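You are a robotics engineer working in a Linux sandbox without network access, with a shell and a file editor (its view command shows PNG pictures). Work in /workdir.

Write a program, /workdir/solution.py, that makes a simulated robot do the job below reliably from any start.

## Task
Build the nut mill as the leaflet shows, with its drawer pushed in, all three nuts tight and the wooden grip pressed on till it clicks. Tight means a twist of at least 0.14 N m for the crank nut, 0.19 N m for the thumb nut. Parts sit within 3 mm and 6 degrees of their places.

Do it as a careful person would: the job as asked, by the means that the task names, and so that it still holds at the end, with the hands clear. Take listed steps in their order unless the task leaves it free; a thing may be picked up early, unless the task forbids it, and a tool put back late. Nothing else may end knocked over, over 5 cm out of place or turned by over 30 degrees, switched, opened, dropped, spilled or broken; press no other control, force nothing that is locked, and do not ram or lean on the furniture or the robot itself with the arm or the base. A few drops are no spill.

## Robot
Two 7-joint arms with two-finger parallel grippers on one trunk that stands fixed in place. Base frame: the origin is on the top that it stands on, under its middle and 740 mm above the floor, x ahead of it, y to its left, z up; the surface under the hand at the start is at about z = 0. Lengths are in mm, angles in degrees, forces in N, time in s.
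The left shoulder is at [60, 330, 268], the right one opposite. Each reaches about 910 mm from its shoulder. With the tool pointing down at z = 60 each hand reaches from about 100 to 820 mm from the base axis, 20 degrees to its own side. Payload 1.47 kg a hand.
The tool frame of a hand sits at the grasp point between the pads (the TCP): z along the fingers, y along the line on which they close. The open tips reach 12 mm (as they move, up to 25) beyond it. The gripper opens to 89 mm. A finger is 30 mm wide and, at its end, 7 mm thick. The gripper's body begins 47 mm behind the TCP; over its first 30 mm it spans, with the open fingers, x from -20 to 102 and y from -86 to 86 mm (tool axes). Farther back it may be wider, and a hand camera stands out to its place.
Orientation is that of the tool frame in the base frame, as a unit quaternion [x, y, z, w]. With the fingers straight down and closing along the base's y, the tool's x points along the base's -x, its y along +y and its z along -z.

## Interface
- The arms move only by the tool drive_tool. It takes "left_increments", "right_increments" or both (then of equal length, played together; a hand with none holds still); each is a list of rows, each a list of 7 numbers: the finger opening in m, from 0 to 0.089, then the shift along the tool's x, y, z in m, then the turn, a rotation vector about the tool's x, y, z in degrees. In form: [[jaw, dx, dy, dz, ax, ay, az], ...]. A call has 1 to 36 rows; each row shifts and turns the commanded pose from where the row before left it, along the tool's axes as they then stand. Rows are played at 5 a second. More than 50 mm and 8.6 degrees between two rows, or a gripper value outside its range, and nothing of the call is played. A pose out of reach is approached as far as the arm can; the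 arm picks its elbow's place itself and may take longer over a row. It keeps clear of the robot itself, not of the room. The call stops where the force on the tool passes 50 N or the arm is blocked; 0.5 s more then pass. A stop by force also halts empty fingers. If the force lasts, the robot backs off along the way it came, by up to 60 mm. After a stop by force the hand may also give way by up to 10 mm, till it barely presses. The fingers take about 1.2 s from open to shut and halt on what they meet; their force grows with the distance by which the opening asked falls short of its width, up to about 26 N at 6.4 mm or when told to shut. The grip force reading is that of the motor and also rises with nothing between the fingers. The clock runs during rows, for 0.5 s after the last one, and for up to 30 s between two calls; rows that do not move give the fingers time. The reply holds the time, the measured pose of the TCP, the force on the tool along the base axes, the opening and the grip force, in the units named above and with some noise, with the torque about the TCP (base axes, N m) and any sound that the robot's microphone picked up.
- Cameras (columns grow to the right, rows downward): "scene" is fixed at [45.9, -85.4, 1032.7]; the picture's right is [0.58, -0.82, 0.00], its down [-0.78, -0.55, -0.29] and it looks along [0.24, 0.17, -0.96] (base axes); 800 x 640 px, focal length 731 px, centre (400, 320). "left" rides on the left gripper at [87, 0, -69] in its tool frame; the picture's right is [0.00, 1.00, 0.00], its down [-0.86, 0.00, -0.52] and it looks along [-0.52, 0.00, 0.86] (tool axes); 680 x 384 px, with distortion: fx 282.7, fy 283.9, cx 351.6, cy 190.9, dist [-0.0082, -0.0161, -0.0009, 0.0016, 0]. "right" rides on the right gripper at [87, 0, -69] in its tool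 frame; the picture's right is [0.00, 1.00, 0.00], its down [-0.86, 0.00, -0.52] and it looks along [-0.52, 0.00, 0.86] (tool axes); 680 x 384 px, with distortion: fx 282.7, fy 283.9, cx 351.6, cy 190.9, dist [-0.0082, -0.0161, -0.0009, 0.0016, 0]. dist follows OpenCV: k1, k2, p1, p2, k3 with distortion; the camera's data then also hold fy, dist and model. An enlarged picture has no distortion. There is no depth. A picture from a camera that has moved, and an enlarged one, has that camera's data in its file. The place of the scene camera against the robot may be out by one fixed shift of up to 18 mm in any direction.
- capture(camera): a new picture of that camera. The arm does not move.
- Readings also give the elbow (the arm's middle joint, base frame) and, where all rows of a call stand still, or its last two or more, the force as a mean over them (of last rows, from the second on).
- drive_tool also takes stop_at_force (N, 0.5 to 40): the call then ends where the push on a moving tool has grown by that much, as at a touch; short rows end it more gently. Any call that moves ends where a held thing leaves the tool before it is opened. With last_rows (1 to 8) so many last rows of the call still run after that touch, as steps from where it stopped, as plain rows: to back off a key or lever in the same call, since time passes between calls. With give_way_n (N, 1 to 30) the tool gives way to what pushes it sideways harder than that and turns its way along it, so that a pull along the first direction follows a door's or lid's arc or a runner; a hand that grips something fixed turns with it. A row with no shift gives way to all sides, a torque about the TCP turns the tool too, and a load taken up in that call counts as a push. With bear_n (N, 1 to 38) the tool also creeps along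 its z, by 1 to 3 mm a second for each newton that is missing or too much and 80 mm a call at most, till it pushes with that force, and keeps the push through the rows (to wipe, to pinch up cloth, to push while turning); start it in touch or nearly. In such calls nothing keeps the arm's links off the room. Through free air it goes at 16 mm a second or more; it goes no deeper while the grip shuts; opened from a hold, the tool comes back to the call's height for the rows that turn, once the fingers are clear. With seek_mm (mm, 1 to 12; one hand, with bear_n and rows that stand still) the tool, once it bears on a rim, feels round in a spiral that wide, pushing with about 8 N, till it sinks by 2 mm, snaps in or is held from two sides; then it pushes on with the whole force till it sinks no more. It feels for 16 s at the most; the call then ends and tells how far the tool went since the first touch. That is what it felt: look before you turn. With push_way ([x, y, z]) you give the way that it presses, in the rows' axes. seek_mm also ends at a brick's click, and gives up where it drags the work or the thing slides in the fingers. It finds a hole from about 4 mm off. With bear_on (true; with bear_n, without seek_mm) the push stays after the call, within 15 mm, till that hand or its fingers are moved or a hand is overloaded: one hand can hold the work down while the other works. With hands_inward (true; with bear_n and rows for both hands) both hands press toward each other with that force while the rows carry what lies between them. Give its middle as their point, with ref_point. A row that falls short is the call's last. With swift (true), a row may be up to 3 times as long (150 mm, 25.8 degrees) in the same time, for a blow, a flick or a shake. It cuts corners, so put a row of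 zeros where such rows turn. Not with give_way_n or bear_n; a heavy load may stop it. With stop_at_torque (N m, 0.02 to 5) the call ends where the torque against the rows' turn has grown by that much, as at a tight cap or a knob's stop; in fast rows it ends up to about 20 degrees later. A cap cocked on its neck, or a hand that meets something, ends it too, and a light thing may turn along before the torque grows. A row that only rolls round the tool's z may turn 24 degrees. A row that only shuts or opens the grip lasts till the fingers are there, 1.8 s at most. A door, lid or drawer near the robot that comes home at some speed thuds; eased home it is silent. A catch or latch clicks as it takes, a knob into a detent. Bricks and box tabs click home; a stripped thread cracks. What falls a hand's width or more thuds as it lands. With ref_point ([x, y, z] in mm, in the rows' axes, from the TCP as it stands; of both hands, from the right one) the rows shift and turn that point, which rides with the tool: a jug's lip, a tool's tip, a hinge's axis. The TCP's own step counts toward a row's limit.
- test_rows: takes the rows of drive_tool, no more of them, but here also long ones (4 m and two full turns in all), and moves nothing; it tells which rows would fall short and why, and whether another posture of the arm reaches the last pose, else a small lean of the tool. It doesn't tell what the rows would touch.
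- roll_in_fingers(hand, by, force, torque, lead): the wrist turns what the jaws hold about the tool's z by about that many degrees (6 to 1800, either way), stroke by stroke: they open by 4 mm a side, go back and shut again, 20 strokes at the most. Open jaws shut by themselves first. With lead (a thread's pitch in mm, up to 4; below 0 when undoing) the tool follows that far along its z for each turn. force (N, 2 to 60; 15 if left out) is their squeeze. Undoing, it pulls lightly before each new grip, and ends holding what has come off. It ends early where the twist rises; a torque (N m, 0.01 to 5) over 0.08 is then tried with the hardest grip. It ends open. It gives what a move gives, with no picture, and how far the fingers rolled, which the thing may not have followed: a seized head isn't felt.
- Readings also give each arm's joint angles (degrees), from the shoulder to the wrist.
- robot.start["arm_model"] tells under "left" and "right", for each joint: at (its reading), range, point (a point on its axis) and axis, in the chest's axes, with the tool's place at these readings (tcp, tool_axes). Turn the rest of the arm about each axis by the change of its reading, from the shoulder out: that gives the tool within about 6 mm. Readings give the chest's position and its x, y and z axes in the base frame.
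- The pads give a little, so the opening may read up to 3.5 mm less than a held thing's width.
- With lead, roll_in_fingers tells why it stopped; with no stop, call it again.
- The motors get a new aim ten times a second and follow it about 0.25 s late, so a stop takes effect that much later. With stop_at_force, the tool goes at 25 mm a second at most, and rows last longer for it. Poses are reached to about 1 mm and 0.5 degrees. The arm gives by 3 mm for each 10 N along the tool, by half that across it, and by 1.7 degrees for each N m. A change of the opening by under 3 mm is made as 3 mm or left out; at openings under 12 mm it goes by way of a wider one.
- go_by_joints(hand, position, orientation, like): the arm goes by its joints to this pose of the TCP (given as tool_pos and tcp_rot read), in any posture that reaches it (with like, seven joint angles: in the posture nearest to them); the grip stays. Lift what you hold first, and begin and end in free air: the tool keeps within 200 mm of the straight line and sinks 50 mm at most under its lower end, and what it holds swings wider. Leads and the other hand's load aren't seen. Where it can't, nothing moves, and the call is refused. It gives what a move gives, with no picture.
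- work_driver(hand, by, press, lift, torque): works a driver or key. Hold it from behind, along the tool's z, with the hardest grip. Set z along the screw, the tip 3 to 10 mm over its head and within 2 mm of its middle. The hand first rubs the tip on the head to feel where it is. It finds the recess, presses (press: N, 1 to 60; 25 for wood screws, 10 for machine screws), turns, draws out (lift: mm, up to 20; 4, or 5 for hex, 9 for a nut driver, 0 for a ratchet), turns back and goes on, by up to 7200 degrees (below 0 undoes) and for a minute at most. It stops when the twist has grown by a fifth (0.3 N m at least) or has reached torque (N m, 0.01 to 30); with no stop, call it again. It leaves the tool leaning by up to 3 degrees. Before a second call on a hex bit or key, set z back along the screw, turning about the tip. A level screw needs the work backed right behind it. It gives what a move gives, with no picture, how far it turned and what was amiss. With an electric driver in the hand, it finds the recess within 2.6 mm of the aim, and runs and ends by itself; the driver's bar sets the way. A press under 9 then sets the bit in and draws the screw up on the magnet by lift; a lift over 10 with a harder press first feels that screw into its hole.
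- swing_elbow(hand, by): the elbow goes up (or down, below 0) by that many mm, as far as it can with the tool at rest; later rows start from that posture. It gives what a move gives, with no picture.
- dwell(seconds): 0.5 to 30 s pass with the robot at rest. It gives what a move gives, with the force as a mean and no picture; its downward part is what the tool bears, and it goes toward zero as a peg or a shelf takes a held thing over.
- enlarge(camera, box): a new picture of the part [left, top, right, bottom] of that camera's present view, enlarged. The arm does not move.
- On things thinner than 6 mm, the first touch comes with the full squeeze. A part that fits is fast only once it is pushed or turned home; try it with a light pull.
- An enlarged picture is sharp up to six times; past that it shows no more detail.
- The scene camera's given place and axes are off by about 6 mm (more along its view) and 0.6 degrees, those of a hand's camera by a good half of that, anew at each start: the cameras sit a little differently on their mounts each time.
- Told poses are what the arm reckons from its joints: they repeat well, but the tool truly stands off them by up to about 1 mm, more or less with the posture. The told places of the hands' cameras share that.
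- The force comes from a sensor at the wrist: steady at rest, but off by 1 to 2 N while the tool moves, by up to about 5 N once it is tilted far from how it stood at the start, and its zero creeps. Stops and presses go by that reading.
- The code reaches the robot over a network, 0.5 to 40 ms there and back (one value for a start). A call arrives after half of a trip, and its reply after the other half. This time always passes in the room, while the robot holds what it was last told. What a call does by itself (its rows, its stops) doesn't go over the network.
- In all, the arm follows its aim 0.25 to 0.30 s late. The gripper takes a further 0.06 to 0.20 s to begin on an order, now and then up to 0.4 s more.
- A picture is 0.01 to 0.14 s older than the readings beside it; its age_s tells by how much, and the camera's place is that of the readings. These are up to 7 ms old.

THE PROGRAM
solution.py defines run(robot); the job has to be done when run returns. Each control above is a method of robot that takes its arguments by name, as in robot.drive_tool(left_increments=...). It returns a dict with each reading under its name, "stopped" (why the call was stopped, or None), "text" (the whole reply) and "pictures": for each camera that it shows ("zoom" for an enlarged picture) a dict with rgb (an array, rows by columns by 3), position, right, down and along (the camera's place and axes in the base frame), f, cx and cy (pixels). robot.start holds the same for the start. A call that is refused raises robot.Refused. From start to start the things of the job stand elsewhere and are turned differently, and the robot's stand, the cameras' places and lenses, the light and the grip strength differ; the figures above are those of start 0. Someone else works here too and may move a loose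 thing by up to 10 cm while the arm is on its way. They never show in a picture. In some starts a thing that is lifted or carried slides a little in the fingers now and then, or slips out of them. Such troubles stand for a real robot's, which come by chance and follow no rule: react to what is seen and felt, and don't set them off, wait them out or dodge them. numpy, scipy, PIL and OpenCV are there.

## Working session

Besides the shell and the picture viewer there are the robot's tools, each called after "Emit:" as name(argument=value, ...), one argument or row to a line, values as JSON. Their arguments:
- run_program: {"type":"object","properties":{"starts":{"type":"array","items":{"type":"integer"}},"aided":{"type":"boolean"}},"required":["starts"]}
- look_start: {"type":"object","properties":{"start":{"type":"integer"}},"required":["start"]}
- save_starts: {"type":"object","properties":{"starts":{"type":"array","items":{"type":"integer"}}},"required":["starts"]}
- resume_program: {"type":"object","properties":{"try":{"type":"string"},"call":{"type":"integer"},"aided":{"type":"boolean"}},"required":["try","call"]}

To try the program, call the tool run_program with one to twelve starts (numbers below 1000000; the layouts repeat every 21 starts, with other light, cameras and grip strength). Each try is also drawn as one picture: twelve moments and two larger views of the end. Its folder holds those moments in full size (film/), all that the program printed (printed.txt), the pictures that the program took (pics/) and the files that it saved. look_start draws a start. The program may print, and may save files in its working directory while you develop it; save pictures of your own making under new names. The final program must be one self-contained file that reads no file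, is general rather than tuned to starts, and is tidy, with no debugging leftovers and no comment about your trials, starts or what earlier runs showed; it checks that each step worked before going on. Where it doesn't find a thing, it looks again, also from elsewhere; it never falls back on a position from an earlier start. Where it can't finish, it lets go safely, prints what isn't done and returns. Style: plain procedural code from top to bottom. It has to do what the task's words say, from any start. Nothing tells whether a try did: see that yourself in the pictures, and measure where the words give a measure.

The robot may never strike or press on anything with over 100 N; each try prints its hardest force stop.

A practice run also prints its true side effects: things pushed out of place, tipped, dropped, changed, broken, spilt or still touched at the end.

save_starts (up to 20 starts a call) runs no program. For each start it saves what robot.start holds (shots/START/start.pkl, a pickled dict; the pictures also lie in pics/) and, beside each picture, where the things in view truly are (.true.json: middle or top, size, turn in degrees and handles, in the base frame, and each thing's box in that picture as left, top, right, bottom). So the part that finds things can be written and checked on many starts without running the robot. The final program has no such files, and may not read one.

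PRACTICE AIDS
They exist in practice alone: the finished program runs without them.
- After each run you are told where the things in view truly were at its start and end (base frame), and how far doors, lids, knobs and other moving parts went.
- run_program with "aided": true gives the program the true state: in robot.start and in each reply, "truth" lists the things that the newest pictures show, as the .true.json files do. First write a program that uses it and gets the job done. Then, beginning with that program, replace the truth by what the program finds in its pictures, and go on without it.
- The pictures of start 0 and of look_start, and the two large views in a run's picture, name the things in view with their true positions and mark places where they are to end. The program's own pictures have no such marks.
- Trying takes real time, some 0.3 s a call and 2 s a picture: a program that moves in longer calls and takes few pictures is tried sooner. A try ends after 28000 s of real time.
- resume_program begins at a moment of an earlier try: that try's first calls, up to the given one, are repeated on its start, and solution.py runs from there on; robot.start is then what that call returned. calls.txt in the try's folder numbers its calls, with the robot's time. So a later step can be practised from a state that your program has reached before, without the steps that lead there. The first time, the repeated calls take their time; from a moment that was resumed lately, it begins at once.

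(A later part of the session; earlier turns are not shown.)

```bash
cd /workdir; cat dev/mk.py; echo ------; cat dev/build.py; echo ------; cat dev/rig.py; df -h /workdir | tail -1
```

```text
"""self-contained dev build (with logging) -> solution.py"""
import glob,sys
rig=open('/workdir/dev/rig.py').read().split('\n')
head='\n'.join(rig[1:4]); tail='\n'.join(rig[5:]).replace('CAP = 3300','CAP = 5400')
open('/workdir/solution.py','w').write(head+'\n'+'\n\n'.join(open(f).read() for f in sorted(glob.glob('/workdir/src/[0-9]*.py')))+'\n'+tail)
------
"""build.py [out] : src -> one clean file"""
import glob,re,sys,ast
parts=[]
for f in sorted(glob.glob('/workdir/src/[0-9]*.py')):
    lines=[l for l in open(f).read().strip('\n').split('\n') if not re.match(r"\s*(log\(|show\(|checkpoint\(|if .*: log\(|work\['height'\] =)",l)]
    parts.append('\n'.join(lines).replace(' as refusal:',':'))
s='\n\n\n'.join(parts)+'\n'
t=ast.parse(s)
for fn in ast.walk(t):
    if isinstance(fn,ast.FunctionDef):
        st={n.id for n in ast.walk(fn) if isinstance(n,ast.Name) and isinstance(n.ctx,ast.Store)}|{a.arg for a in fn.args.args}
        ld={n.id for n in ast.walk(fn) if isinstance(n,ast.Name) and isinstance(n.ctx,ast.Load)}
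        if st-ld-{'_'}: print('unused in',fn.name,st-ld-{'_'})
for w in ('log(','show(','checkpoint','truth','traceback',"'calls'",' P('): 
    for l in s.split('\n'):
        if re.search(r'(?<![\w.])'+re.escape(w.strip()),l): print('left:',l)
open(sys.argv[1] if len(sys.argv)>1 else '/workdir/dev/final.py','w').write(s); print(s.count('\n'),'lines; longest',max(map(len,s.split('\n'))))
------
"""Dev rig: loads src/*.py into one namespace, logs calls, keeps views, checkpoints."""
import os
for _v in ('OMP_NUM_THREADS','OPENBLAS_NUM_THREADS'): os.environ[_v]='1'
import resource, glob, pickle, time, sys, traceback
for _f in sorted(glob.glob('/workdir/src/[0-9]*.py')): exec(compile(open(_f).read(), _f, 'exec'))
cv2.setNumThreads(1)
np.set_printoptions(precision=1, suppress=True, linewidth=200)
LOG = None
def log(*a):
    global LOG
    if LOG is None: LOG = open('log.txt', 'a', buffering=1)
    print(*a, file=LOG)
_call, _look, _look_wide, _attempt = call, look, look_wide, attempt
T0 = time.time(); CAP = 4200
def call(work, control, **k):
    if time.time() - T0 > CAP: raise SystemExit('real time cap')
    r = _call(work, control, **k); work['calls'] = work.get('calls', 0) + 1
    if r.get('truth') and control == 'enlarge': work['truth'] = r['truth']
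    if control == 'test_rows' and 'every row' not in r['text']: log('   test_rows:', r['text'][:200].replace('\n', ' '))
    for l in r['text'].split('\n'):
        if control not in ('test_rows', 'enlarge', 'capture') and not l.startswith(('left_', 'right_', 'chest', 'time', 'stops so far', 'head pan', 'hardest press', 'fingers rolled', 'strokes', 'left joints', 'right joints')) and l.strip() and ('changed by as much' not in l or k.get('stop_at_force', 0) > 10): log('   #%d %s:' % (work['calls'], control), l[:230])
    return r
def keep(work, v, tag=''):
    v['id'] = work['calls']; os.makedirs('views', exist_ok=True)
    jpg = cv2.imencode('.jpg', v['rgb'], [cv2.IMWRITE_JPEG_QUALITY, 96, cv2.IMWRITE_JPEG_SAMPLING_FACTOR, cv2.IMWRITE_JPEG_SAMPLING_FACTOR_444])[1]
    pickle.dump(dict(view=dict(v, rgb=jpg), things=work['things'], lens=work['lens'], readings={k: x for k, x in work['readings'].items() if k.endswith(('pos', 'rot', 'opening'))}), open('views/%04d%s.pkl' % (work['calls'], tag), 'wb'))
    return v
def load_view(f):
    d = pickle.load(open(f, 'rb')); d['view']['rgb'] = cv2.imdecode(d['view']['rgb'], 1); return d
def look(work, hand, points): return keep(work, _look(work, hand, points))
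def look_wide(work, hand): return keep(work, _look_wide(work, hand), 'w')
def truth_of(work, name):
    f, p = shape_of(name), pose_of(work, name); lo, hi = extent(f, p); m = (lo + hi) / 2
    c = [np.array(o['centre']) - m for o in work.get('truth', ()) if KINDS.get(o['name']) == kind_of(name)]
    h = work['things'][name].get('hand'); A = tool_pose(work, h)[:3, :3] if h else np.eye(3)
    return 'true %s' % (A.T @ min(c, key=np.linalg.norm)) if c else ''
def attempt(work, step, *a):
    log('STEP', getattr(step, '__name__', None) or step.keywords['name'], work.get('calls', 0), 'MB', resource.getrusage(0).ru_maxrss // 1024)
    try: return _attempt(work, step, *a)
    except BaseException:
        log(traceback.format_exc()); checkpoint(work, 'crash'); raise
def show(work, hand, tag=''):
    r = work['readings']; p = tool_pose(work, hand)
    log('#%d' % work.get('calls', 0), tag, 't%.0f' % r['time'], p[:3, 3], 'h%.0f' % bearing(p[:3, 0]), 'F', r[hand + '_wrist_force'], 'op', r[hand + '_opening'], 'cpu%.0f' % time.process_time())
def P(p): return None if p is None else '%s y%.1f t%.1f' % (p[:3, 3], bearing(p[:3, 0]), angle_between(p[:3, 2], (0, 0, 1)))
def checkpoint(work, tag):
    os.makedirs('state', exist_ok=True)
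    d = {k: v for k, v in work.items() if k != 'robot'}; d['first views'] = {}; d['readings'] = {k: v for k, v in work['readings'].items() if k != 'pictures'}
    pics = {h: dict(p, rgb=p['rgb'].shape) for h, p in work['robot'].start['pictures'].items()}
    pickle.dump((d, pics), open('state/%s.pkl' % tag, 'wb'))
    log('CHECKPOINT', tag, 'call', work.get('calls', 0))
class _R:
    class Refused(Exception): pass
def restore(robot, run, tag):
    work, pics = pickle.load(open('/workdir/runs/%s/state/%s.pkl' % (run, tag), 'rb'))
    pics = {h: dict(p, rgb=np.zeros(p['rgb'], 'u1')) for h, p in pics.items()}
    if robot is None:
        robot = _R(); robot.start = work['readings']; robot.test_rows = lambda **k: {'text': 'every row is in reach'}
    robot.start['pictures'] = pics
    work.setdefault('first views', {})
    return dict(work, robot=robot, readings=robot.start)
def draw(v, items, s=1.5, gain=1.5, others=()):
    im = cv2.resize(np.clip(v['rgb'][:, :, ::-1] * float(gain), 0, 255).astype('u1'), None, fx=s, fy=s, interpolation=cv2.INTER_CUBIC)
    for i, (form, pose) in enumerate(items):
        for p in visible_edges(form, pose, v, [*others, *items[:i], *items[i + 1:]])[1]:
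            cv2.circle(im, tuple(np.round(((p + .5) * s - .5) * 16).astype(int)), 16, [(0, 0, 255), (0, 255, 0), (255, 0, 255)][i % 3], -1, cv2.LINE_AA, 4)
    return im
KINDS = {'mill body': 'body', 'meal drawer': 'drawer', 'burr ring': 'ring', 'cone shaft': 'shaft', 'brass hopper': 'hopper', 'bridge bar': 'bar', 'nylon bush': 'bush', 'knurled collar': 'collar', 'crank arm': 'crank', 'long spacer': 'spacer', 'wooden grip': 'grip', 'crank nut': 'crank nut', 'thumb nut': 'thumb nut', 'parts board': 'board'}
/dev/vda        252G   14G   68G  17% /
```

```bash
cd /workdir; cat src/00_head.py src/10_geometry.py src/20_shapes.py src/25_parts.py
```

```text
"""Builds the nut mill."""

from functools import partial
from itertools import islice, product

import cv2
import numpy as np
from scipy.spatial.distance import cdist
from scipy.spatial.transform import Rotation


# ---------------------------------------------------------------------------------------------
# Poses (4 x 4 matrices; mm and degrees)
# ---------------------------------------------------------------------------------------------

UP = np.array([0, 0, 1.0])


def wrap(angle):
    return (angle + 180) % 360 - 180


def spin(vector):
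    """Rotation matrix of a rotation vector."""
    return cv2.Rodrigues(np.radians(np.asarray(vector, float)))[0]


def spin_of(matrix):
    """Rotation vector of a rotation matrix."""
    return Rotation.from_matrix(matrix).as_rotvec(degrees=True)


def pose_at(place=(0, 0, 0), axes=np.eye(3)):
    pose = np.eye(4)
    pose[:3, :3], pose[:3, 3] = axes, place
    return pose


def flat_pose(x, y, z=0, yaw=0):
    return pose_at((x, y, z), spin((0, 0, yaw)))


def turned(vector):
    return pose_at(axes=spin(vector))


def inverse(pose):
    return pose_at(-pose[:3, :3].T @ pose[:3, 3], pose[:3, :3].T)


def shifted(pose, shift):
    """The pose moved along the base's axes."""
    return pose_at(pose[:3, 3] + shift, pose[:3, :3])


def carry(pose, points):
    return np.asarray(points, float) @ pose[:3, :3].T + pose[:3, 3]


def bearing(vector):
    return np.degrees(np.arctan2(vector[1], vector[0]))


def angle_between(a, b):
    return np.degrees(np.arctan2(np.linalg.norm(np.cross(a, b)), np.dot(a, b)))


def gap_between(a, b):
    """Level distance between the origins of two poses."""
    return np.linalg.norm(a[:2, 3] - b[:2, 3])


def tilt_of(pose):
    return angle_between(pose[:3, 2], UP)


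def yaw_of(pose):
    return bearing(pose[:3, 0])
# ---------------------------------------------------------------------------------------------
# Shapes: solids that hide things, and edges (point, tangent) that show in pictures
# ---------------------------------------------------------------------------------------------

def rim(radius, z, x=0, y=0):
    a = np.linspace(0, 2 * np.pi, int(np.clip(radius * 4, 24, 90)), endpoint=False)
    c, s, o = np.cos(a), np.sin(a), np.zeros_like(a)
    return np.c_[x + radius * c, y + radius * s, z + o, -s, c, o]


def seam(a, b):
    a, b = np.array(a, float), np.array(b, float)
    length = np.linalg.norm(b - a)
    count = int(np.clip(length / 2, 5, 40))
    points = a + np.outer(np.linspace(0.08, 0.92, count), b - a)
    return np.c_[points, np.tile((b - a) / length, (count, 1))]


def frame(x0, x1, y0, y1, z):
    ends = [(x0, y0, z), (x1, y0, z), (x1, y1, z), (x0, y1, z)]
    return np.vstack([seam(ends[i - 1], ends[i]) for i in range(4)])


def block(x0, x1, y0, y1, z0, z1):
    return {'low': np.array([x0, y0, z0], float), 'high': np.array([x1, y1, z1], float)}


def lathe(outer, inner=None, x=0, y=0, outline=True):
    """A turned solid; its profiles are (radius, z) from the foot up."""
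    outer = np.array(outer, float)
    radius = outer[:, 0].max()
    solid = block(x - radius, x + radius, y - radius, y + radius, outer[0, 1], outer[-1, 1])
    inner = np.array([(-1, 0)] if inner is None else inner, float)
    return dict(solid, outer=outer, inner=inner, axis=np.array([x, y]), outline=outline)


def shape(solids, edges=()):
    return {'solids': solids, 'edges': np.vstack([np.zeros((0, 6)), *edges]),
            'low': np.min([s['low'] for s in solids], 0),
            'high': np.max([s['high'] for s in solids], 0)}


def buried(form, points, skin=0.2):
    """Which points lie deeper than skin inside the shape."""
    inside = np.zeros(len(points), bool)
    near = np.flatnonzero(((points > form['low'] + skin) & (points < form['high'] - skin)).all(1))
    for solid in form['solids']:
        p = points[near]
        hit = near[((p > solid['low'] + skin) & (p < solid['high'] - skin)).all(1)]
        if 'outer' in solid:
            p = points[hit]
            r = np.linalg.norm(p[:, :2] - solid['axis'], axis=1)
            outer, inner = (np.interp(p[:, 2], solid[k][:, 1], solid[k][:, 0]) for k in ('outer', 'inner'))
            hit = hit[(r < outer - skin) & (r > inner + skin)]
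        inside[hit] = True
    return inside


def hidden(points, eye, things, skin=0.2):
    """Which points any of the (shape, pose) pairs hides from the eye."""
    covered = np.zeros(len(points), bool)
    for form, pose in things:
        back = inverse(pose)
        start = carry(back, points)
        way = carry(back, eye) - start
        way[np.abs(way) < 1e-9] = 1e-9
        a, b = (form['low'] + min(skin, 0) - start) / way, (form['high'] - min(skin, 0) - start) / way
        enter, leave = np.minimum(a, b).max(1).clip(0), np.maximum(a, b).min(1).clip(max=1)
        rays = np.flatnonzero((leave > enter) & ~covered)
        steps = enter[rays, None] + (leave - enter)[rays, None] * np.linspace(0.08, 1, 28) ** 2
        probes = start[rays, None] + steps[..., None] * way[rays, None]
        covered[rays] = buried(form, probes.reshape(-1, 3), skin).reshape(steps.shape).any(1)
    return covered


def outlines(form, eye):
    """Edges along which the turned solids curve away from an eye (in the shape's axes)."""
    edges = []
    for solid in form['solids']:
        if solid.get('outline'):
            across = eye[:2] - solid['axis']
            for (r0, z0), (r1, z1) in zip(solid['outer'], solid['outer'][1:]):
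                if z1 - z0 > 2:
                    lean = (r0 + (r1 - r0) / (z1 - z0) * (eye[2] - z0)) / np.linalg.norm(across)
                    for side in (-1, 1) if abs(lean) < 0.95 else ():
                        a = np.radians(bearing(across)) + side * np.arccos(lean)
                        way = np.array([np.cos(a), np.sin(a)])
                        edges.append(seam([*solid['axis'] + r0 * way, z0], [*solid['axis'] + r1 * way, z1]))
    return edges


def distance_to(form, points):
    """How far each point lies outside the shape (below zero: inside); hollows count as filled."""
    nearest = np.full(len(points), np.inf)
    for solid in form['solids']:
        beyond = np.maximum(solid['low'] - points, points - solid['high'])
        if 'outer' in solid:
            radius = np.interp(points[:, 2], solid['outer'][:, 1], solid['outer'][:, 0])
            beyond = np.c_[np.linalg.norm(points[:, :2] - solid['axis'], axis=1) - radius, beyond[:, 2]]
        nearest = np.minimum(nearest, np.linalg.norm(beyond.clip(0), axis=1) + beyond.max(1).clip(max=0))
    return nearest


def spread(low, high, step):
    return np.linspace(low, high, int(np.ceil((high - low) / step)) + 1)


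def surface(form):
    """Points all over the shape's surface."""
    if 'surface' not in form:
        points = []
        for solid in form['solids']:
            if 'outer' in solid:
                for z in np.union1d(spread(solid['low'][2], solid['high'][2], 4), solid['outer'][:, 1]):
                    points.append(rim(np.interp(z, *solid['outer'].T[::-1]), z, *solid['axis'])[::2, :3])
            else:
                grid = np.stack(np.meshgrid(*map(spread, solid['low'], solid['high'], (6, 6, 6))), -1).reshape(-1, 3)
                points.append(grid[((grid == solid['low']) | (grid == solid['high'])).any(1)])
        form['surface'] = np.vstack(points)
    return form['surface']


def corners(form, pose, margin=0):
    low, high = form['low'] - margin, form['high'] + margin
    return carry(pose, [(x, y, z) for x in (low[0], high[0]) for y in (low[1], high[1]) for z in (low[2], high[2])])


def extent(form, pose):
    """The least and the greatest coordinates that the shape reaches."""
    low, high = (np.array([solid[key] for solid in form['solids']]) for key in ('low', 'high'))
    middles, halves = carry(pose, (low + high) / 2), (high - low) / 2 @ np.abs(pose[:3, :3]).T
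    return (middles - halves).min(0), (middles + halves).max(0)


def middle_of(form, pose):
    return carry(pose, (form['low'] + form['high']) / 2)


def resting(form, axes, place=(0, 0, 0)):
    """The pose with those axes that has the shape's middle over the place and its underside level with it."""
    pose = pose_at(axes=axes)
    return shifted(pose, np.subtract(place, (*middle_of(form, pose)[:2], carry(pose, surface(form))[:, 2].min())))
# ---------------------------------------------------------------------------------------------
# The mill's parts. Each has its origin under its middle, with z up as it is built in.
# ---------------------------------------------------------------------------------------------

POST_X = 58
CRANK_THROW = 76
PARTS = ('drawer', 'ring', 'shaft', 'hopper', 'spacer 1', 'spacer 2', 'bar', 'thumb nut 1', 'thumb nut 2',
         'bush', 'collar', 'crank', 'crank nut', 'grip')
ROUND = ('ring', 'hopper', 'spacer', 'thumb nut', 'bush', 'collar', 'crank nut', 'grip')
TWO_FACED = ('spacer', 'bush', 'collar', 'bar')
ON_BOARD = {'bar': flat_pose(0, -3, 18), 'shaft': flat_pose(0, 42.3, 11)}


def kind_of(name):
    return name.rstrip(' 12')


def shape_of(name):
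    return SHAPES[kind_of(name)]


def uprights(x0, x1, y0, y1, z0, z1):
    return np.vstack([seam((x, y, z0), (x, y, z1)) for x in (x0, x1) for y in (y0, y1)])


def box_edges(x0, x1, y0, y1, z0, z1):
    return np.vstack([frame(x0, x1, y0, y1, z0), frame(x0, x1, y0, y1, z1), uprights(x0, x1, y0, y1, z0, z1)])


def body_shape():
    """The posts stand along x; the drawer's slot opens toward -y."""
    solids = [block(-80, 80, -65.2, 65.2, 0, 6), block(-76, 76, -61, 61, 6, 9), block(-71.8, 71.8, -56.8, 56.8, 52, 63),
              block(-70, -29, -54, 54, 9, 52), block(29, 70, -54, 54, 9, 52), block(-30, 30, 34, 54, 9, 52),
              lathe([(30, 63), (30, 69.6)], [(25.7, 63), (25.7, 69.6)], outline=False)]
    edges = [frame(-80, 80, -65.2, 65.2, 6), frame(-71.8, 71.8, -56.8, 56.8, 63), rim(30, 69.6), rim(25.7, 69.6),
             rim(9.3, 63.5), rim(5.3, 63.5), rim(16.7, 63.5)]
    for x in (-POST_X, POST_X):
        solids.append(lathe([(4, 63), (4, 144.6), (3, 145.8)], x=x))
        edges.append(rim(3, 145.8, x))
    return shape(solids, edges)


def drawer_shape():
    """The knob is at -y."""
    solids = [block(-27.3, 27.3, -33.7, 53.3, 0, 3), block(-27.3, 27.3, -33.7, -29, 0, 37),
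              block(-27.3, 27.3, 49.4, 53.3, 0, 37), block(-27.3, -23.5, -33.7, 53.3, 0, 37),
              block(23.5, 27.3, -33.7, 53.3, 0, 37), block(-5.5, 5.5, -53.3, -41, 14.5, 25.5)]
    knob = [rim(7.8, y)[:, [0, 2, 1, 3, 5, 4]] + [0, 0, 20, 0, 0, 0] for y in (-52, -43.5)]
    knob += [seam((x, -52, 20), (x, -43.5, 20)) for x in (-7.8, 7.8)]
    return shape(solids, [box_edges(-27.3, 27.3, -33.7, 53.3, 0, 37), frame(-23.5, 23.5, -29, 49.4, 37), *knob])


def sleeve_shape(radius, height, bore, chamfer):
    body = lathe([(radius, 0), (radius, height)], [(bore, 0), (bore, height)])
    return shape([body], [rim(r, z) for r in (radius - chamfer, bore + 0.7) for z in (0, height)])


def nut_shape(radius, boss, bore):
    knurl = radius - 0.25
    body = lathe([(boss, 0), (boss, 3), (knurl, 4), (knurl, 16), (radius - 2, 18)])
    return shape([body], [rim(radius - 2, 18), rim(knurl, 16), rim(knurl, 4), rim(boss, 0), rim(bore, 0)])


def ring_shape():
    body = lathe([(24, 0), (24, 23), (22.9, 24)], [(15.5, 0), (20.4, 24)])
    return shape([body], [rim(22.9, 24), rim(20.4, 24), rim(24, 23), rim(15.5, 0), rim(24, 0)])


def hopper_shape():
    body = lathe([(26.3, 0), (26.3, 12), (42.3, 52)], [(24.3, 0), (24.3, 12), (40.7, 52)])
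    return shape([body], [rim(42.3, 52), rim(40.7, 52), rim(24.3, 0), rim(26.3, 0)])


def shaft_shape():
    """The sides of its square face along x and y."""
    solids = [lathe([(4, 0), (4, 9)]), lathe([(14.5, 9), (6, 31.3)]), lathe([(5, 31.3), (5, 103.6)]),
              block(-3.3, 3.3, -3.3, 3.3, 103.6, 111), lathe([(3, 111), (3, 122.2), (2, 123.5)])]
    return shape(solids, [rim(14.5, 9), rim(6, 31.3), rim(5, 103.6), rim(2, 123.5),
                          frame(-3.3, 3.3, -3.3, 3.3, 111), uprights(-3.4, 3.4, -3.4, 3.4, 103.6, 111)])


def tip_shape():
    """The shaft's upper end, in the shaft's axes."""
    whole = shaft_shape()
    return shape([lathe([(5, 96), (5, 103.6)]), *whole['solids'][3:]], [whole['edges'][whole['edges'][:, 2] > 96]])


def bar_shape():
    holes = [rim(r, z, x) for r, x in ((4.6, -POST_X), (5.6, 0), (4.6, POST_X)) for z in (0, 9.7)]
    return shape([block(-71, 71, -12, 12, 0, 9.7)], [box_edges(-71, 71, -12, 12, 0, 9.7), *holes])


def crank_shape():
    """The origin is under the square hole; the pin is at +x."""
    solids = [block(-11, 86, -10, 10, 0, 9.5), lathe([(4, 9.5), (4, 31), (3, 32)], x=CRANK_THROW)]
    holes = [frame(-3.8, 3.8, -3.8, 3.8, z) for z in (0, 9.5)]
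    return shape(solids, [box_edges(-10.8, 85.8, -9.85, 9.85, 0, 9.5), *holes, rim(3, 32, CRANK_THROW)])


def grip_shape():
    body = lathe([(8, 0), (8.9, 8), (12, 17), (13, 27), (12, 34.3), (8, 40)])
    return shape([body], [rim(8, 0), rim(8, 40), rim(4.5, 0)])


def board_shape():
    """The bar lies along x on the rails; the shaft stands at +y."""
    solids = [block(-90, 90, -62, 62, 0, 7.5), lathe([(14, 7.5), (14, 20)], y=42.3, outline=False)]
    edges = [box_edges(-90, 90, -62, 62, 0, 7.5)]
    for x in (-30, 30):
        solids.append(block(x - 5, x + 5, -59.5, 16, 7.5, 18))
        edges.append(frame(x - 4.8, x + 4.8, -59.5, 16, 18))
    return shape(solids, edges)


def leaflet_shape():
    """A tent with its ridge along y and its print toward -x."""
    steps = [block(z / 3 - 90, 90 - z / 3, -209, 209, 0, z) for z in range(20, 270, 40)]
    foot, ridge = np.array([(-91, -210, 0), (-91, 210, 0)]), np.array([(0, -210, 270), (0, 210, 270)])
    form = shape(steps, [seam(*foot), seam(foot[0], ridge[0]), seam(foot[1], ridge[1])])
    form['surface'] = np.array([(x, y, 270 - abs(x) * 270 / 91) for x in spread(-91, 91, 2.6) for y in spread(-210, 210, 8)])
    return form


SHAPES = {
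    'body': body_shape(), 'drawer': drawer_shape(), 'ring': ring_shape(), 'shaft': shaft_shape(),
    'hopper': hopper_shape(), 'spacer': sleeve_shape(10, 60, 4.5, 0), 'bar': bar_shape(),
    'thumb nut': nut_shape(13, 8, 4.2), 'bush': sleeve_shape(12, 10, 5.5, 0.5), 'collar': sleeve_shape(13.8, 15, 5.5, 0.3),
    'crank': crank_shape(), 'crank nut': nut_shape(11, 7, 3.3), 'grip': grip_shape(), 'board': board_shape(),
    'leaflet': leaflet_shape(), 'arm base': shape([lathe([(65, 0), (65, 10), (52, 150), (56, 300)])]),
    'tip': tip_shape(),
    'post': shape([lathe([(4, 134), (4, 144.6), (3, 145.8)])], [rim(3, 145.8)]),
    'pin': shape([lathe([(4, 22), (4, 31), (3, 32)], x=CRANK_THROW)], [rim(3, 32, CRANK_THROW)]),
    'mast': shape([lathe([(53, 0), (53, 90)]), lathe([(34, 90), (34, 700)], x=-12)]),
}
```

```bash
cd /workdir; cat src/30_fitting.py src/35_colours.py src/40_hands.py src/43_things.py
```

```text
# ---------------------------------------------------------------------------------------------
# Fitting shapes to pictures
# ---------------------------------------------------------------------------------------------

def project(view, points):
    """Pixels and depths of points."""
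    q = (np.asarray(points, float) - view['pose'][:3, 3]) @ view['pose'][:3, :3]
    depth = np.maximum(q[..., 2], 1e-3)
    return view['centre'] + view['f'] * q[..., :2] / depth[..., None], depth


def onto_level(view, pixels, z=0):
    """Where the rays of pixels meet the level z."""
    flat = (np.asarray(pixels, float) - view['centre']) / view['f']
    rays = np.concatenate([flat, np.ones_like(flat[..., :1])], -1) @ view['pose'][:3, :3].T
    eye = view['pose'][:3, 3]
    return eye + rays * (z - eye[2]) / np.minimum(rays[..., 2:], -1e-3)


def in_picture(view, pixels, border=2):
    size = np.array(view['rgb'].shape[1::-1])
    return ((pixels >= border) & (pixels <= size - 1 - border)).all(-1)


def sample(image, pixels):
    """Image values at an array (rows by columns by 2) of pixels."""
    grid = np.ascontiguousarray(pixels, np.float32)
    return cv2.remap(image, grid, None, cv2.INTER_LINEAR, borderMode=cv2.BORDER_REPLICATE)


def cropped(view, points):
    """The part of the view that holds the points."""
    pixels, size = project(view, points)[0], np.array(view['rgb'].shape[1::-1])
    (x0, y0), (x1, y1) = (pixels.min(0) - 12).clip(0, size - 9).astype(int), (pixels.max(0) + 12).clip(9, size).astype(int)
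    return dict(view, rgb=view['rgb'][y0:y1, x0:x1], centre=view['centre'] - (x0, y0), slopes={}, colours=None)


def slopes(view, blur):
    """The picture's colour gradient as a tensor (xx, xy, yy), in contrast per edge."""
    blur = 2 ** (round(2 * np.log2(max(blur, 1))) / 2)
    if blur not in view['slopes']:
        tone = cv2.GaussianBlur(np.sqrt(view['rgb'] / view['light'] + 0.01).astype(np.float32), (0, 0), blur)
        tone = 2.5 * tone - 1.5 * tone.mean(2, keepdims=True)
        gx, gy = (cv2.Scharr(tone, -1, *d) * np.float32(2.5 * blur / 32) for d in ((1, 0), (0, 1)))
        view['slopes'][blur] = np.dstack([(gx * gx).mean(2), (gx * gy).mean(2), (gy * gy).mean(2)])
    return view['slopes'][blur]


def edge_strength(view, pixels, normals, blur):
    """Contrast across edges, from 0 to 1; pixels has a row for each normal."""
    xx, xy, yy = np.moveaxis(sample(slopes(view, blur), pixels), -1, 0)
    nx, ny = normals[:, :1], normals[:, 1:]
    across = (xx * nx * nx + 2 * xy * nx * ny + yy * ny * ny).clip(0)
    return (np.sqrt(across) - 1.5 * np.sqrt((xx + yy - across).clip(0))).clip(0)


def visible_edges(form, pose, view, others=()):
    """The shape's edge points that the view shows, with their pixels, normals and depths."""
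    eye = view['pose'][:3, 3]
    members = [(form, pose)] + [(part, pose @ seat) for part, seat in form.get('fitted', ())]
    edges = [(np.vstack([part['edges'], *outlines(part, carry(inverse(at), eye))]), at) for part, at in members]
    points = np.vstack([carry(at, some[:, :3]) for some, at in edges])
    tangents = np.vstack([some[:, 3:] @ at[:3, :3].T for some, at in edges])
    pixels, depth = project(view, points)
    along = (project(view, points + 0.1 * tangents)[0] - pixels) * depth[:, None] / view['f']
    length = np.linalg.norm(along, axis=1)
    keep = in_picture(view, pixels, 4) & (length > 0.02) & (depth > 20)
    keep[keep] = ~hidden(points[keep], eye, [*members, *others])
    keep[keep] = ~hidden(points[keep], eye, view['screens'], -1.5)
    return points[keep], pixels[keep], along[keep, ::-1] * [1, -1] / length[keep, None], depth[keep]


def edge_misses(form, pose, view, span, others=()):
    """For each edge point: itself, the way in space across it, the picture's offset, a weight, a pixel's size."""
    points, pixels, normals, depth = visible_edges(form, pose, view, others)
    if len(points) < 3:
        return np.zeros((0, 3)), np.zeros((0, 3)), *np.zeros((3, 0))
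    scale = view['f'] / depth
    span = max(span, 2 / np.median(scale))
    steps = np.linspace(-1.5 * span, 1.5 * span, 37)
    probes = pixels[:, None] + steps[:, None] * (normals * scale[:, None])[:, None]
    strength = edge_strength(view, probes, normals, span * np.median(scale) / 8)
    left, mid, right = strength[:, :-2], strength[:, 1:-1], strength[:, 2:]
    worth = ((mid > left) & (mid >= right)) * mid / (mid + 0.06) * np.exp(-(steps[1:-1] / span) ** 2)
    pick = np.arange(len(points)), worth.argmax(1)
    bend = np.minimum(left[pick] - 2 * mid[pick] + right[pick], -1e-9)
    offset = steps[1:-1][pick[1]] + (steps[1] - steps[0]) * ((left[pick] - right[pick]) / (2 * bend)).clip(-1, 1)
    slant = (normals * (pixels - view['centre'])).sum(1) / view['f']
    weight = (worth[pick] > 0) * mid[pick] ** 2 / (mid[pick] ** 2 + 0.03 ** 2)
    return points, np.c_[normals, -slant] @ view['pose'][:3, :3].T, offset, weight, 1 / scale


def fit(form, pose, views, play, spans=(2, 1, 0.6, 0.4, 0.3), others=()):
    """Draws the shape onto the pictures' edges.

    play tells how far it may shift along and turn about the base's axes (six standard deviations).
    Gives the pose and the share of its edges that the pictures bear out.
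    """
    play, moved, match = np.maximum(play, 1e-4), np.zeros(6), 0.0
    for span in spans:
        points, ways, offset, weight, pixel = map(np.concatenate, zip(*(
            edge_misses(form, pose, view, span, others) for view in views)))
        if len(points) < 12:
            return pose, 0.0
        rates = np.c_[ways, np.radians(np.cross(points - pose[:3, 3], ways))]
        step, miss = robust_step(rates, offset, weight, max(span, np.median(pixel)), play, moved)
        moved += step
        pose = pose_at(pose[:3, 3] + step[:3], spin(step[3:]) @ pose[:3, :3])
        match = np.mean(weight * np.exp(-(miss / np.hypot(0.3, 0.7 * pixel)) ** 2))
    return pose, match


def robust_step(rates, offset, weight, span, play, moved):
    """Least squares that discounts stray edges and leans on the play; gives the step and what is left."""
    step = np.zeros(len(play))
    for width in (span, span / 2, span / 3, span / 3):
        trust = weight / (1 + ((offset - rates @ step) / width) ** 2) ** 2 * 300 / len(offset)
        step = np.linalg.solve(rates.T @ (trust[:, None] * rates) + np.diag(play ** -2.0),
                               rates.T @ (trust * offset) - moved / play ** 2)
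    return step, offset - rates @ step


def sweep(form, poses, views, shifts, grain, others=()):
    """The best of the poses, each tried at all the shifts (about grain apart), and its score."""
    best, found = -1.0, poses[0]
    for pose in poses:
        total, count = np.zeros(len(shifts)), 8
        for view in views:
            points, _, normals, depth = visible_edges(form, pose, view, others)
            if len(points) > 8:
                some = slice(None, None, len(points) // 200 + 1)
                pixels = project(view, points[some, None] + shifts)[0]
                strength = edge_strength(view, pixels, normals[some], 0.6 * grain * view['f'] / np.median(depth))
                total += (strength / (strength + 0.06) * in_picture(view, pixels)).sum(0)
                count += len(pixels)
        if total.max() / count > best:
            best, found = total.max() / count, shifted(pose, shifts[total.argmax()])
    return found, best


def level_grid(reach, grain):
    steps = np.arange(-round(reach / grain), round(reach / grain) + 1) * grain
    return np.array([(x, y, 0) for x in steps for y in steps if np.hypot(x, y) <= reach + grain / 2], float)


# ---------------------------------------------------------------------------------------------
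# Colours
# ---------------------------------------------------------------------------------------------

TABLE, PALE, GREEN, RED, WOOD, BRASS, DARK = range(7)
TABLE_RGB = np.array([0.65, 0.82, 0.97])
# Red and blue over green, as logarithms, for all colours but the last.
HUES = np.array([(-0.22, 0.16), (0, 0), (-0.4, -0.17), (0.8, -0.05), (0.3, -0.35), (0.15, -0.8)], np.float32)
COLOURS_OF = {'body': [GREEN], 'drawer': [WOOD], 'ring': [DARK], 'shaft': [DARK, PALE], 'hopper': [BRASS], 'spacer': [DARK],
              'bar': [GREEN], 'thumb nut': [BRASS], 'bush': [PALE], 'collar': [PALE], 'crank': [RED], 'crank nut': [DARK],
              'grip': [WOOD], 'board': [WOOD]}


def light_in(rgb):
    """What white looks like in a picture, told from the blue table in it."""
    tones = np.log(cv2.blur(rgb, (5, 5))[::4, ::4].reshape(-1, 3) + 1.0)
    tones = tones[tones[:, 1] > 3.4]
    hues = tones - tones[:, 1:2]
    table = hues[:, 2] > np.percentile(hues[:, 2], 88)
    for _ in range(4):
        table = np.linalg.norm(hues - np.median(hues[table], 0), axis=1) < 0.08
    return (np.exp(np.median(tones[table], 0)) / TABLE_RGB).astype(np.float32)


def colours(view):
    """The colour of each pixel."""
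    if view.get('colours') is None:
        red, green, blue = np.moveaxis(np.log(cv2.GaussianBlur(view['rgb'] / view['light'], (0, 0), 0.7) + 0.03), -1, 0)
        nearest = np.argmin([(red - green - u) ** 2 + (blue - green - v) ** 2 for u, v in HUES], 0)
        dark = (green < -0.85) & (nearest <= PALE) | (green < -2.3)
        view['colours'] = np.where(dark, DARK, nearest).astype(np.uint8)
    return view['colours']


def silhouette(view, things, margin=0):
    """The pixels that the (shape, pose) pairs cover, grown by a margin."""
    mask = np.zeros(view['rgb'].shape[:2], np.uint8)
    for form, pose in things:
        for solid in form['solids']:
            if 'outer' in solid:
                points = np.vstack([rim(r + margin, z + dz, *solid['axis'])[::3, :3]
                                    for r, z in solid['outer'] for dz in (-margin, margin)])
                points = carry(pose, points)
            else:
                points = corners(solid, pose, margin)
            pixels, depth = project(view, points)
            if (depth > 5).sum() > 2:
                cv2.fillConvexPoly(mask, cv2.convexHull(pixels[depth > 5].round().astype(np.int32)), 1)
    return mask > 0


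def pick_out(view, image, points, outside):
    """The image's pixels at the points; those that the view misses get the outside value."""
    pixels, depth = project(view, points)
    inside = in_picture(view, pixels, 0) & (depth > 20)
    columns, rows = np.moveaxis(np.where(inside[..., None], pixels + 0.5, 0).astype(int), -1, 0)
    return np.where(inside, image[rows, columns], outside)
# ---------------------------------------------------------------------------------------------
# The hands
# ---------------------------------------------------------------------------------------------

HANDS = ('left', 'right')
WIDEST = 89


def call(work, control, **arguments):
    """Works one of the robot's controls and notes what it reads, hears and loses on the way."""
    reply = getattr(work['robot'], control)(**arguments)
    if 'left_tool_pos' in reply:
        work['readings'] = reply
    work['heard'] += ' '.join(line for line in reply['text'].splitlines() if line.startswith('heard'))
    for hand in HANDS:
        name = held_by(work, hand)
        if name and ('left the tool' in (reply.get('stopped') or '') or opening_of(work, hand) < 4):
            del work['things'][name]
            raise RuntimeError(f'the {name} has slipped out of the {hand} hand')
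    return reply


def tool_pose(work, hand):
    readings = work['readings']
    return pose_at(readings[hand + '_tool_pos'], Rotation.from_quat(readings[hand + '_tcp_rot']).as_matrix())


def tool_axes(heading, pitch=0):
    """Fingers down, with the camera toward the heading; the pitch leans the wrist away from it."""
    return spin((0, 0, heading)) @ np.diag([1, -1, -1]) @ spin((0, pitch, 0))


def finger_reach(opening):
    """How far the finger tips stand beyond the grasp point."""
    return np.interp(opening, (0, 30, 45, 60, 76, 89), (25, 24.7, 23.6, 21.5, 17.5, 12))


def finger_blocks(opening):
    tip, pad, bulge = finger_reach(opening), opening / 2, 57 + opening / 3
    solids = []
    for half, thick, z0, z1 in ((15.5, 7.5, tip - 10, tip), (16, 12, tip - 41, tip - 10),
                                (14, 30, tip - 56, tip - 41), (14, bulge - pad, -90, tip - 56)):
        solids += [block(-half, half, pad, pad + thick, z0, z1), block(-half, half, -pad - thick, -pad, z0, z1)]
    return solids


def hand_shape(opening):
    body = [block(-25, 25, -52, 52, -80, -47), block(-38, 38, -52, 52, -150, -80), block(-57, -30, -16, 16, -122, -78)]
    camera = [block(70, 108, -16, 16, -102, -63), block(30, 95, -12, 12, -132, -90)]
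    return shape(finger_blocks(opening) + body + camera + [lathe([(46, -295), (46, -150)])])


def between(start, end, step, turn=8):
    """Poses along the straight way to the end, at most step and turn apart."""
    shift, twist = end[:3, 3] - start[:3, 3], spin_of(start[:3, :3].T @ end[:3, :3])
    count = int(max(np.linalg.norm(shift) / step, np.linalg.norm(twist) / turn)) + 1
    return [pose_at(start[:3, 3] + shift * t, start[:3, :3] @ spin(twist * t)) for t in np.arange(1, count + 1) / count]


def rows_through(work, hand, poses):
    rows, at = [], tool_pose(work, hand)
    for pose in poses:
        change, at = inverse(at) @ pose, pose
        rows.append([work['jaw'][hand] / 1000, *(change[:3, 3] / 1000).tolist(), *spin_of(change[:3, :3]).tolist()])
    return rows


def drive(work, hand, poses, **options):
    """Takes the tool through the poses, as far as the arm stays off the walls; tells why it stopped early, if it did."""
    gaps = wall_gaps(work, hand, joints_of(work, hand), poses)
    count = np.cumprod(gaps[1:] > min(6, gaps[0] - 2)).sum()
    rows = rows_through(work, hand, poses[:count])
    for first in range(0, count, 36):
        reply = call(work, 'drive_tool', **{hand + '_increments': rows[first:first + 36]}, **options)
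        if reply['stopped']:
            return reply['stopped']
    if count < len(poses): log('   WALL guard', gaps)
    return None if count == len(poses) else 'a wall is in the way'


def go_straight(work, hand, pose, step=20, **options):
    return drive(work, hand, between(tool_pose(work, hand), pose, step) + [pose], **options)


def settle(work, hand, pose, within=0.25):
    """Corrects what the arm has fallen short of the pose in free air."""
    for _ in range(5):
        miss = inverse(tool_pose(work, hand)) @ pose
        if np.linalg.norm(miss[:3, 3]) < within and np.linalg.norm(spin_of(miss[:3, :3])) < 1.5 * within:
            break
        go_straight(work, hand, pose)


def set_jaw(work, hand, opening):
    work['jaw'][hand] = float(np.clip(opening, 0, WIDEST))
    drive(work, hand, [tool_pose(work, hand)] * 2)


def opening_of(work, hand):
    return work['readings'][hand + '_opening']


def push_to(work, hand, pose, force):
    """Goes straight to the pose, or till it feels that force; gives how far short it ends."""
    way = pose[:3, 3] - tool_pose(work, hand)[:3, 3]
    go_straight(work, hand, pose, 4.5 if force < 20 else 2.5, stop_at_force=force)
    return (pose[:3, 3] - tool_pose(work, hand)[:3, 3]) @ way / max(np.linalg.norm(way), 0.1)


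def rise(work, hand, height):
    go_straight(work, hand, shifted(tool_pose(work, hand), height * UP), 12)
# ---------------------------------------------------------------------------------------------
# What is known of the things: each stands at a pose, sits on another, or is in a hand
# ---------------------------------------------------------------------------------------------

def pose_of(work, name):
    thing = work['things'][name]
    if 'hand' in thing:
        return tool_pose(work, thing['hand']) @ thing['in hand']
    return pose_of(work, thing['on']) @ thing['seat'] if 'on' in thing else thing['pose']


def note_pose(work, name, pose, doubt=0):
    parent = work['things'].get(name, {}).get('on')
    place = {'on': parent, 'seat': inverse(pose_of(work, parent)) @ pose} if parent else {'pose': pose}
    work['things'][name] = dict(place, doubt=doubt)


def riders(work, name):
    return [other for other, thing in work['things'].items() if thing.get('on') == name]


def built(work, name):
    return name in riders(work, 'body')


def loose_parts(work):
    return [name for name in PARTS if 'pose' in work['things'].get(name, {})]


def held_by(work, hand):
    return next((name for name, thing in work['things'].items() if thing.get('hand') == hand), None)


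def hold_on(work, name):
    """The pose of the tool in the axes of the part that it holds."""
    return inverse(work['things'][name]['in hand'])


def form_of(work, name):
    """A thing's shape, together with the parts that sit on it."""
    return dict(shape_of(name), fitted=[(shape_of(other), work['things'][other]['seat']) for other in riders(work, name)])


def things_near(work, place, name):
    """The shapes and poses of the things that may hide some of the named one at that place."""
    return [(shape_of(other), pose_of(work, other)) for other in work['things'] if other not in (name, *riders(work, name))
            and distance_to(shape_of(other), carry(inverse(pose_of(work, other)), [place]))[0] < 130]


def neighbours(work, name):
    return things_near(work, pose_of(work, name)[:3, 3], name)


def cloud_of(name, pose, doubt=0):
    """Points (x, y, z, doubt) on a thing at that pose."""
    skin = carry(pose, surface(shape_of(name)))
    return np.c_[skin, np.full(len(skin), doubt)]


def obstacles(work, leave_out=()):
    """Points on everything that stands on the table."""
    return np.vstack([work['clutter']] + [cloud_of(name, pose_of(work, name), thing['doubt'])
                                          for name, thing in work['things'].items() if name not in leave_out and 'hand' not in thing])
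```

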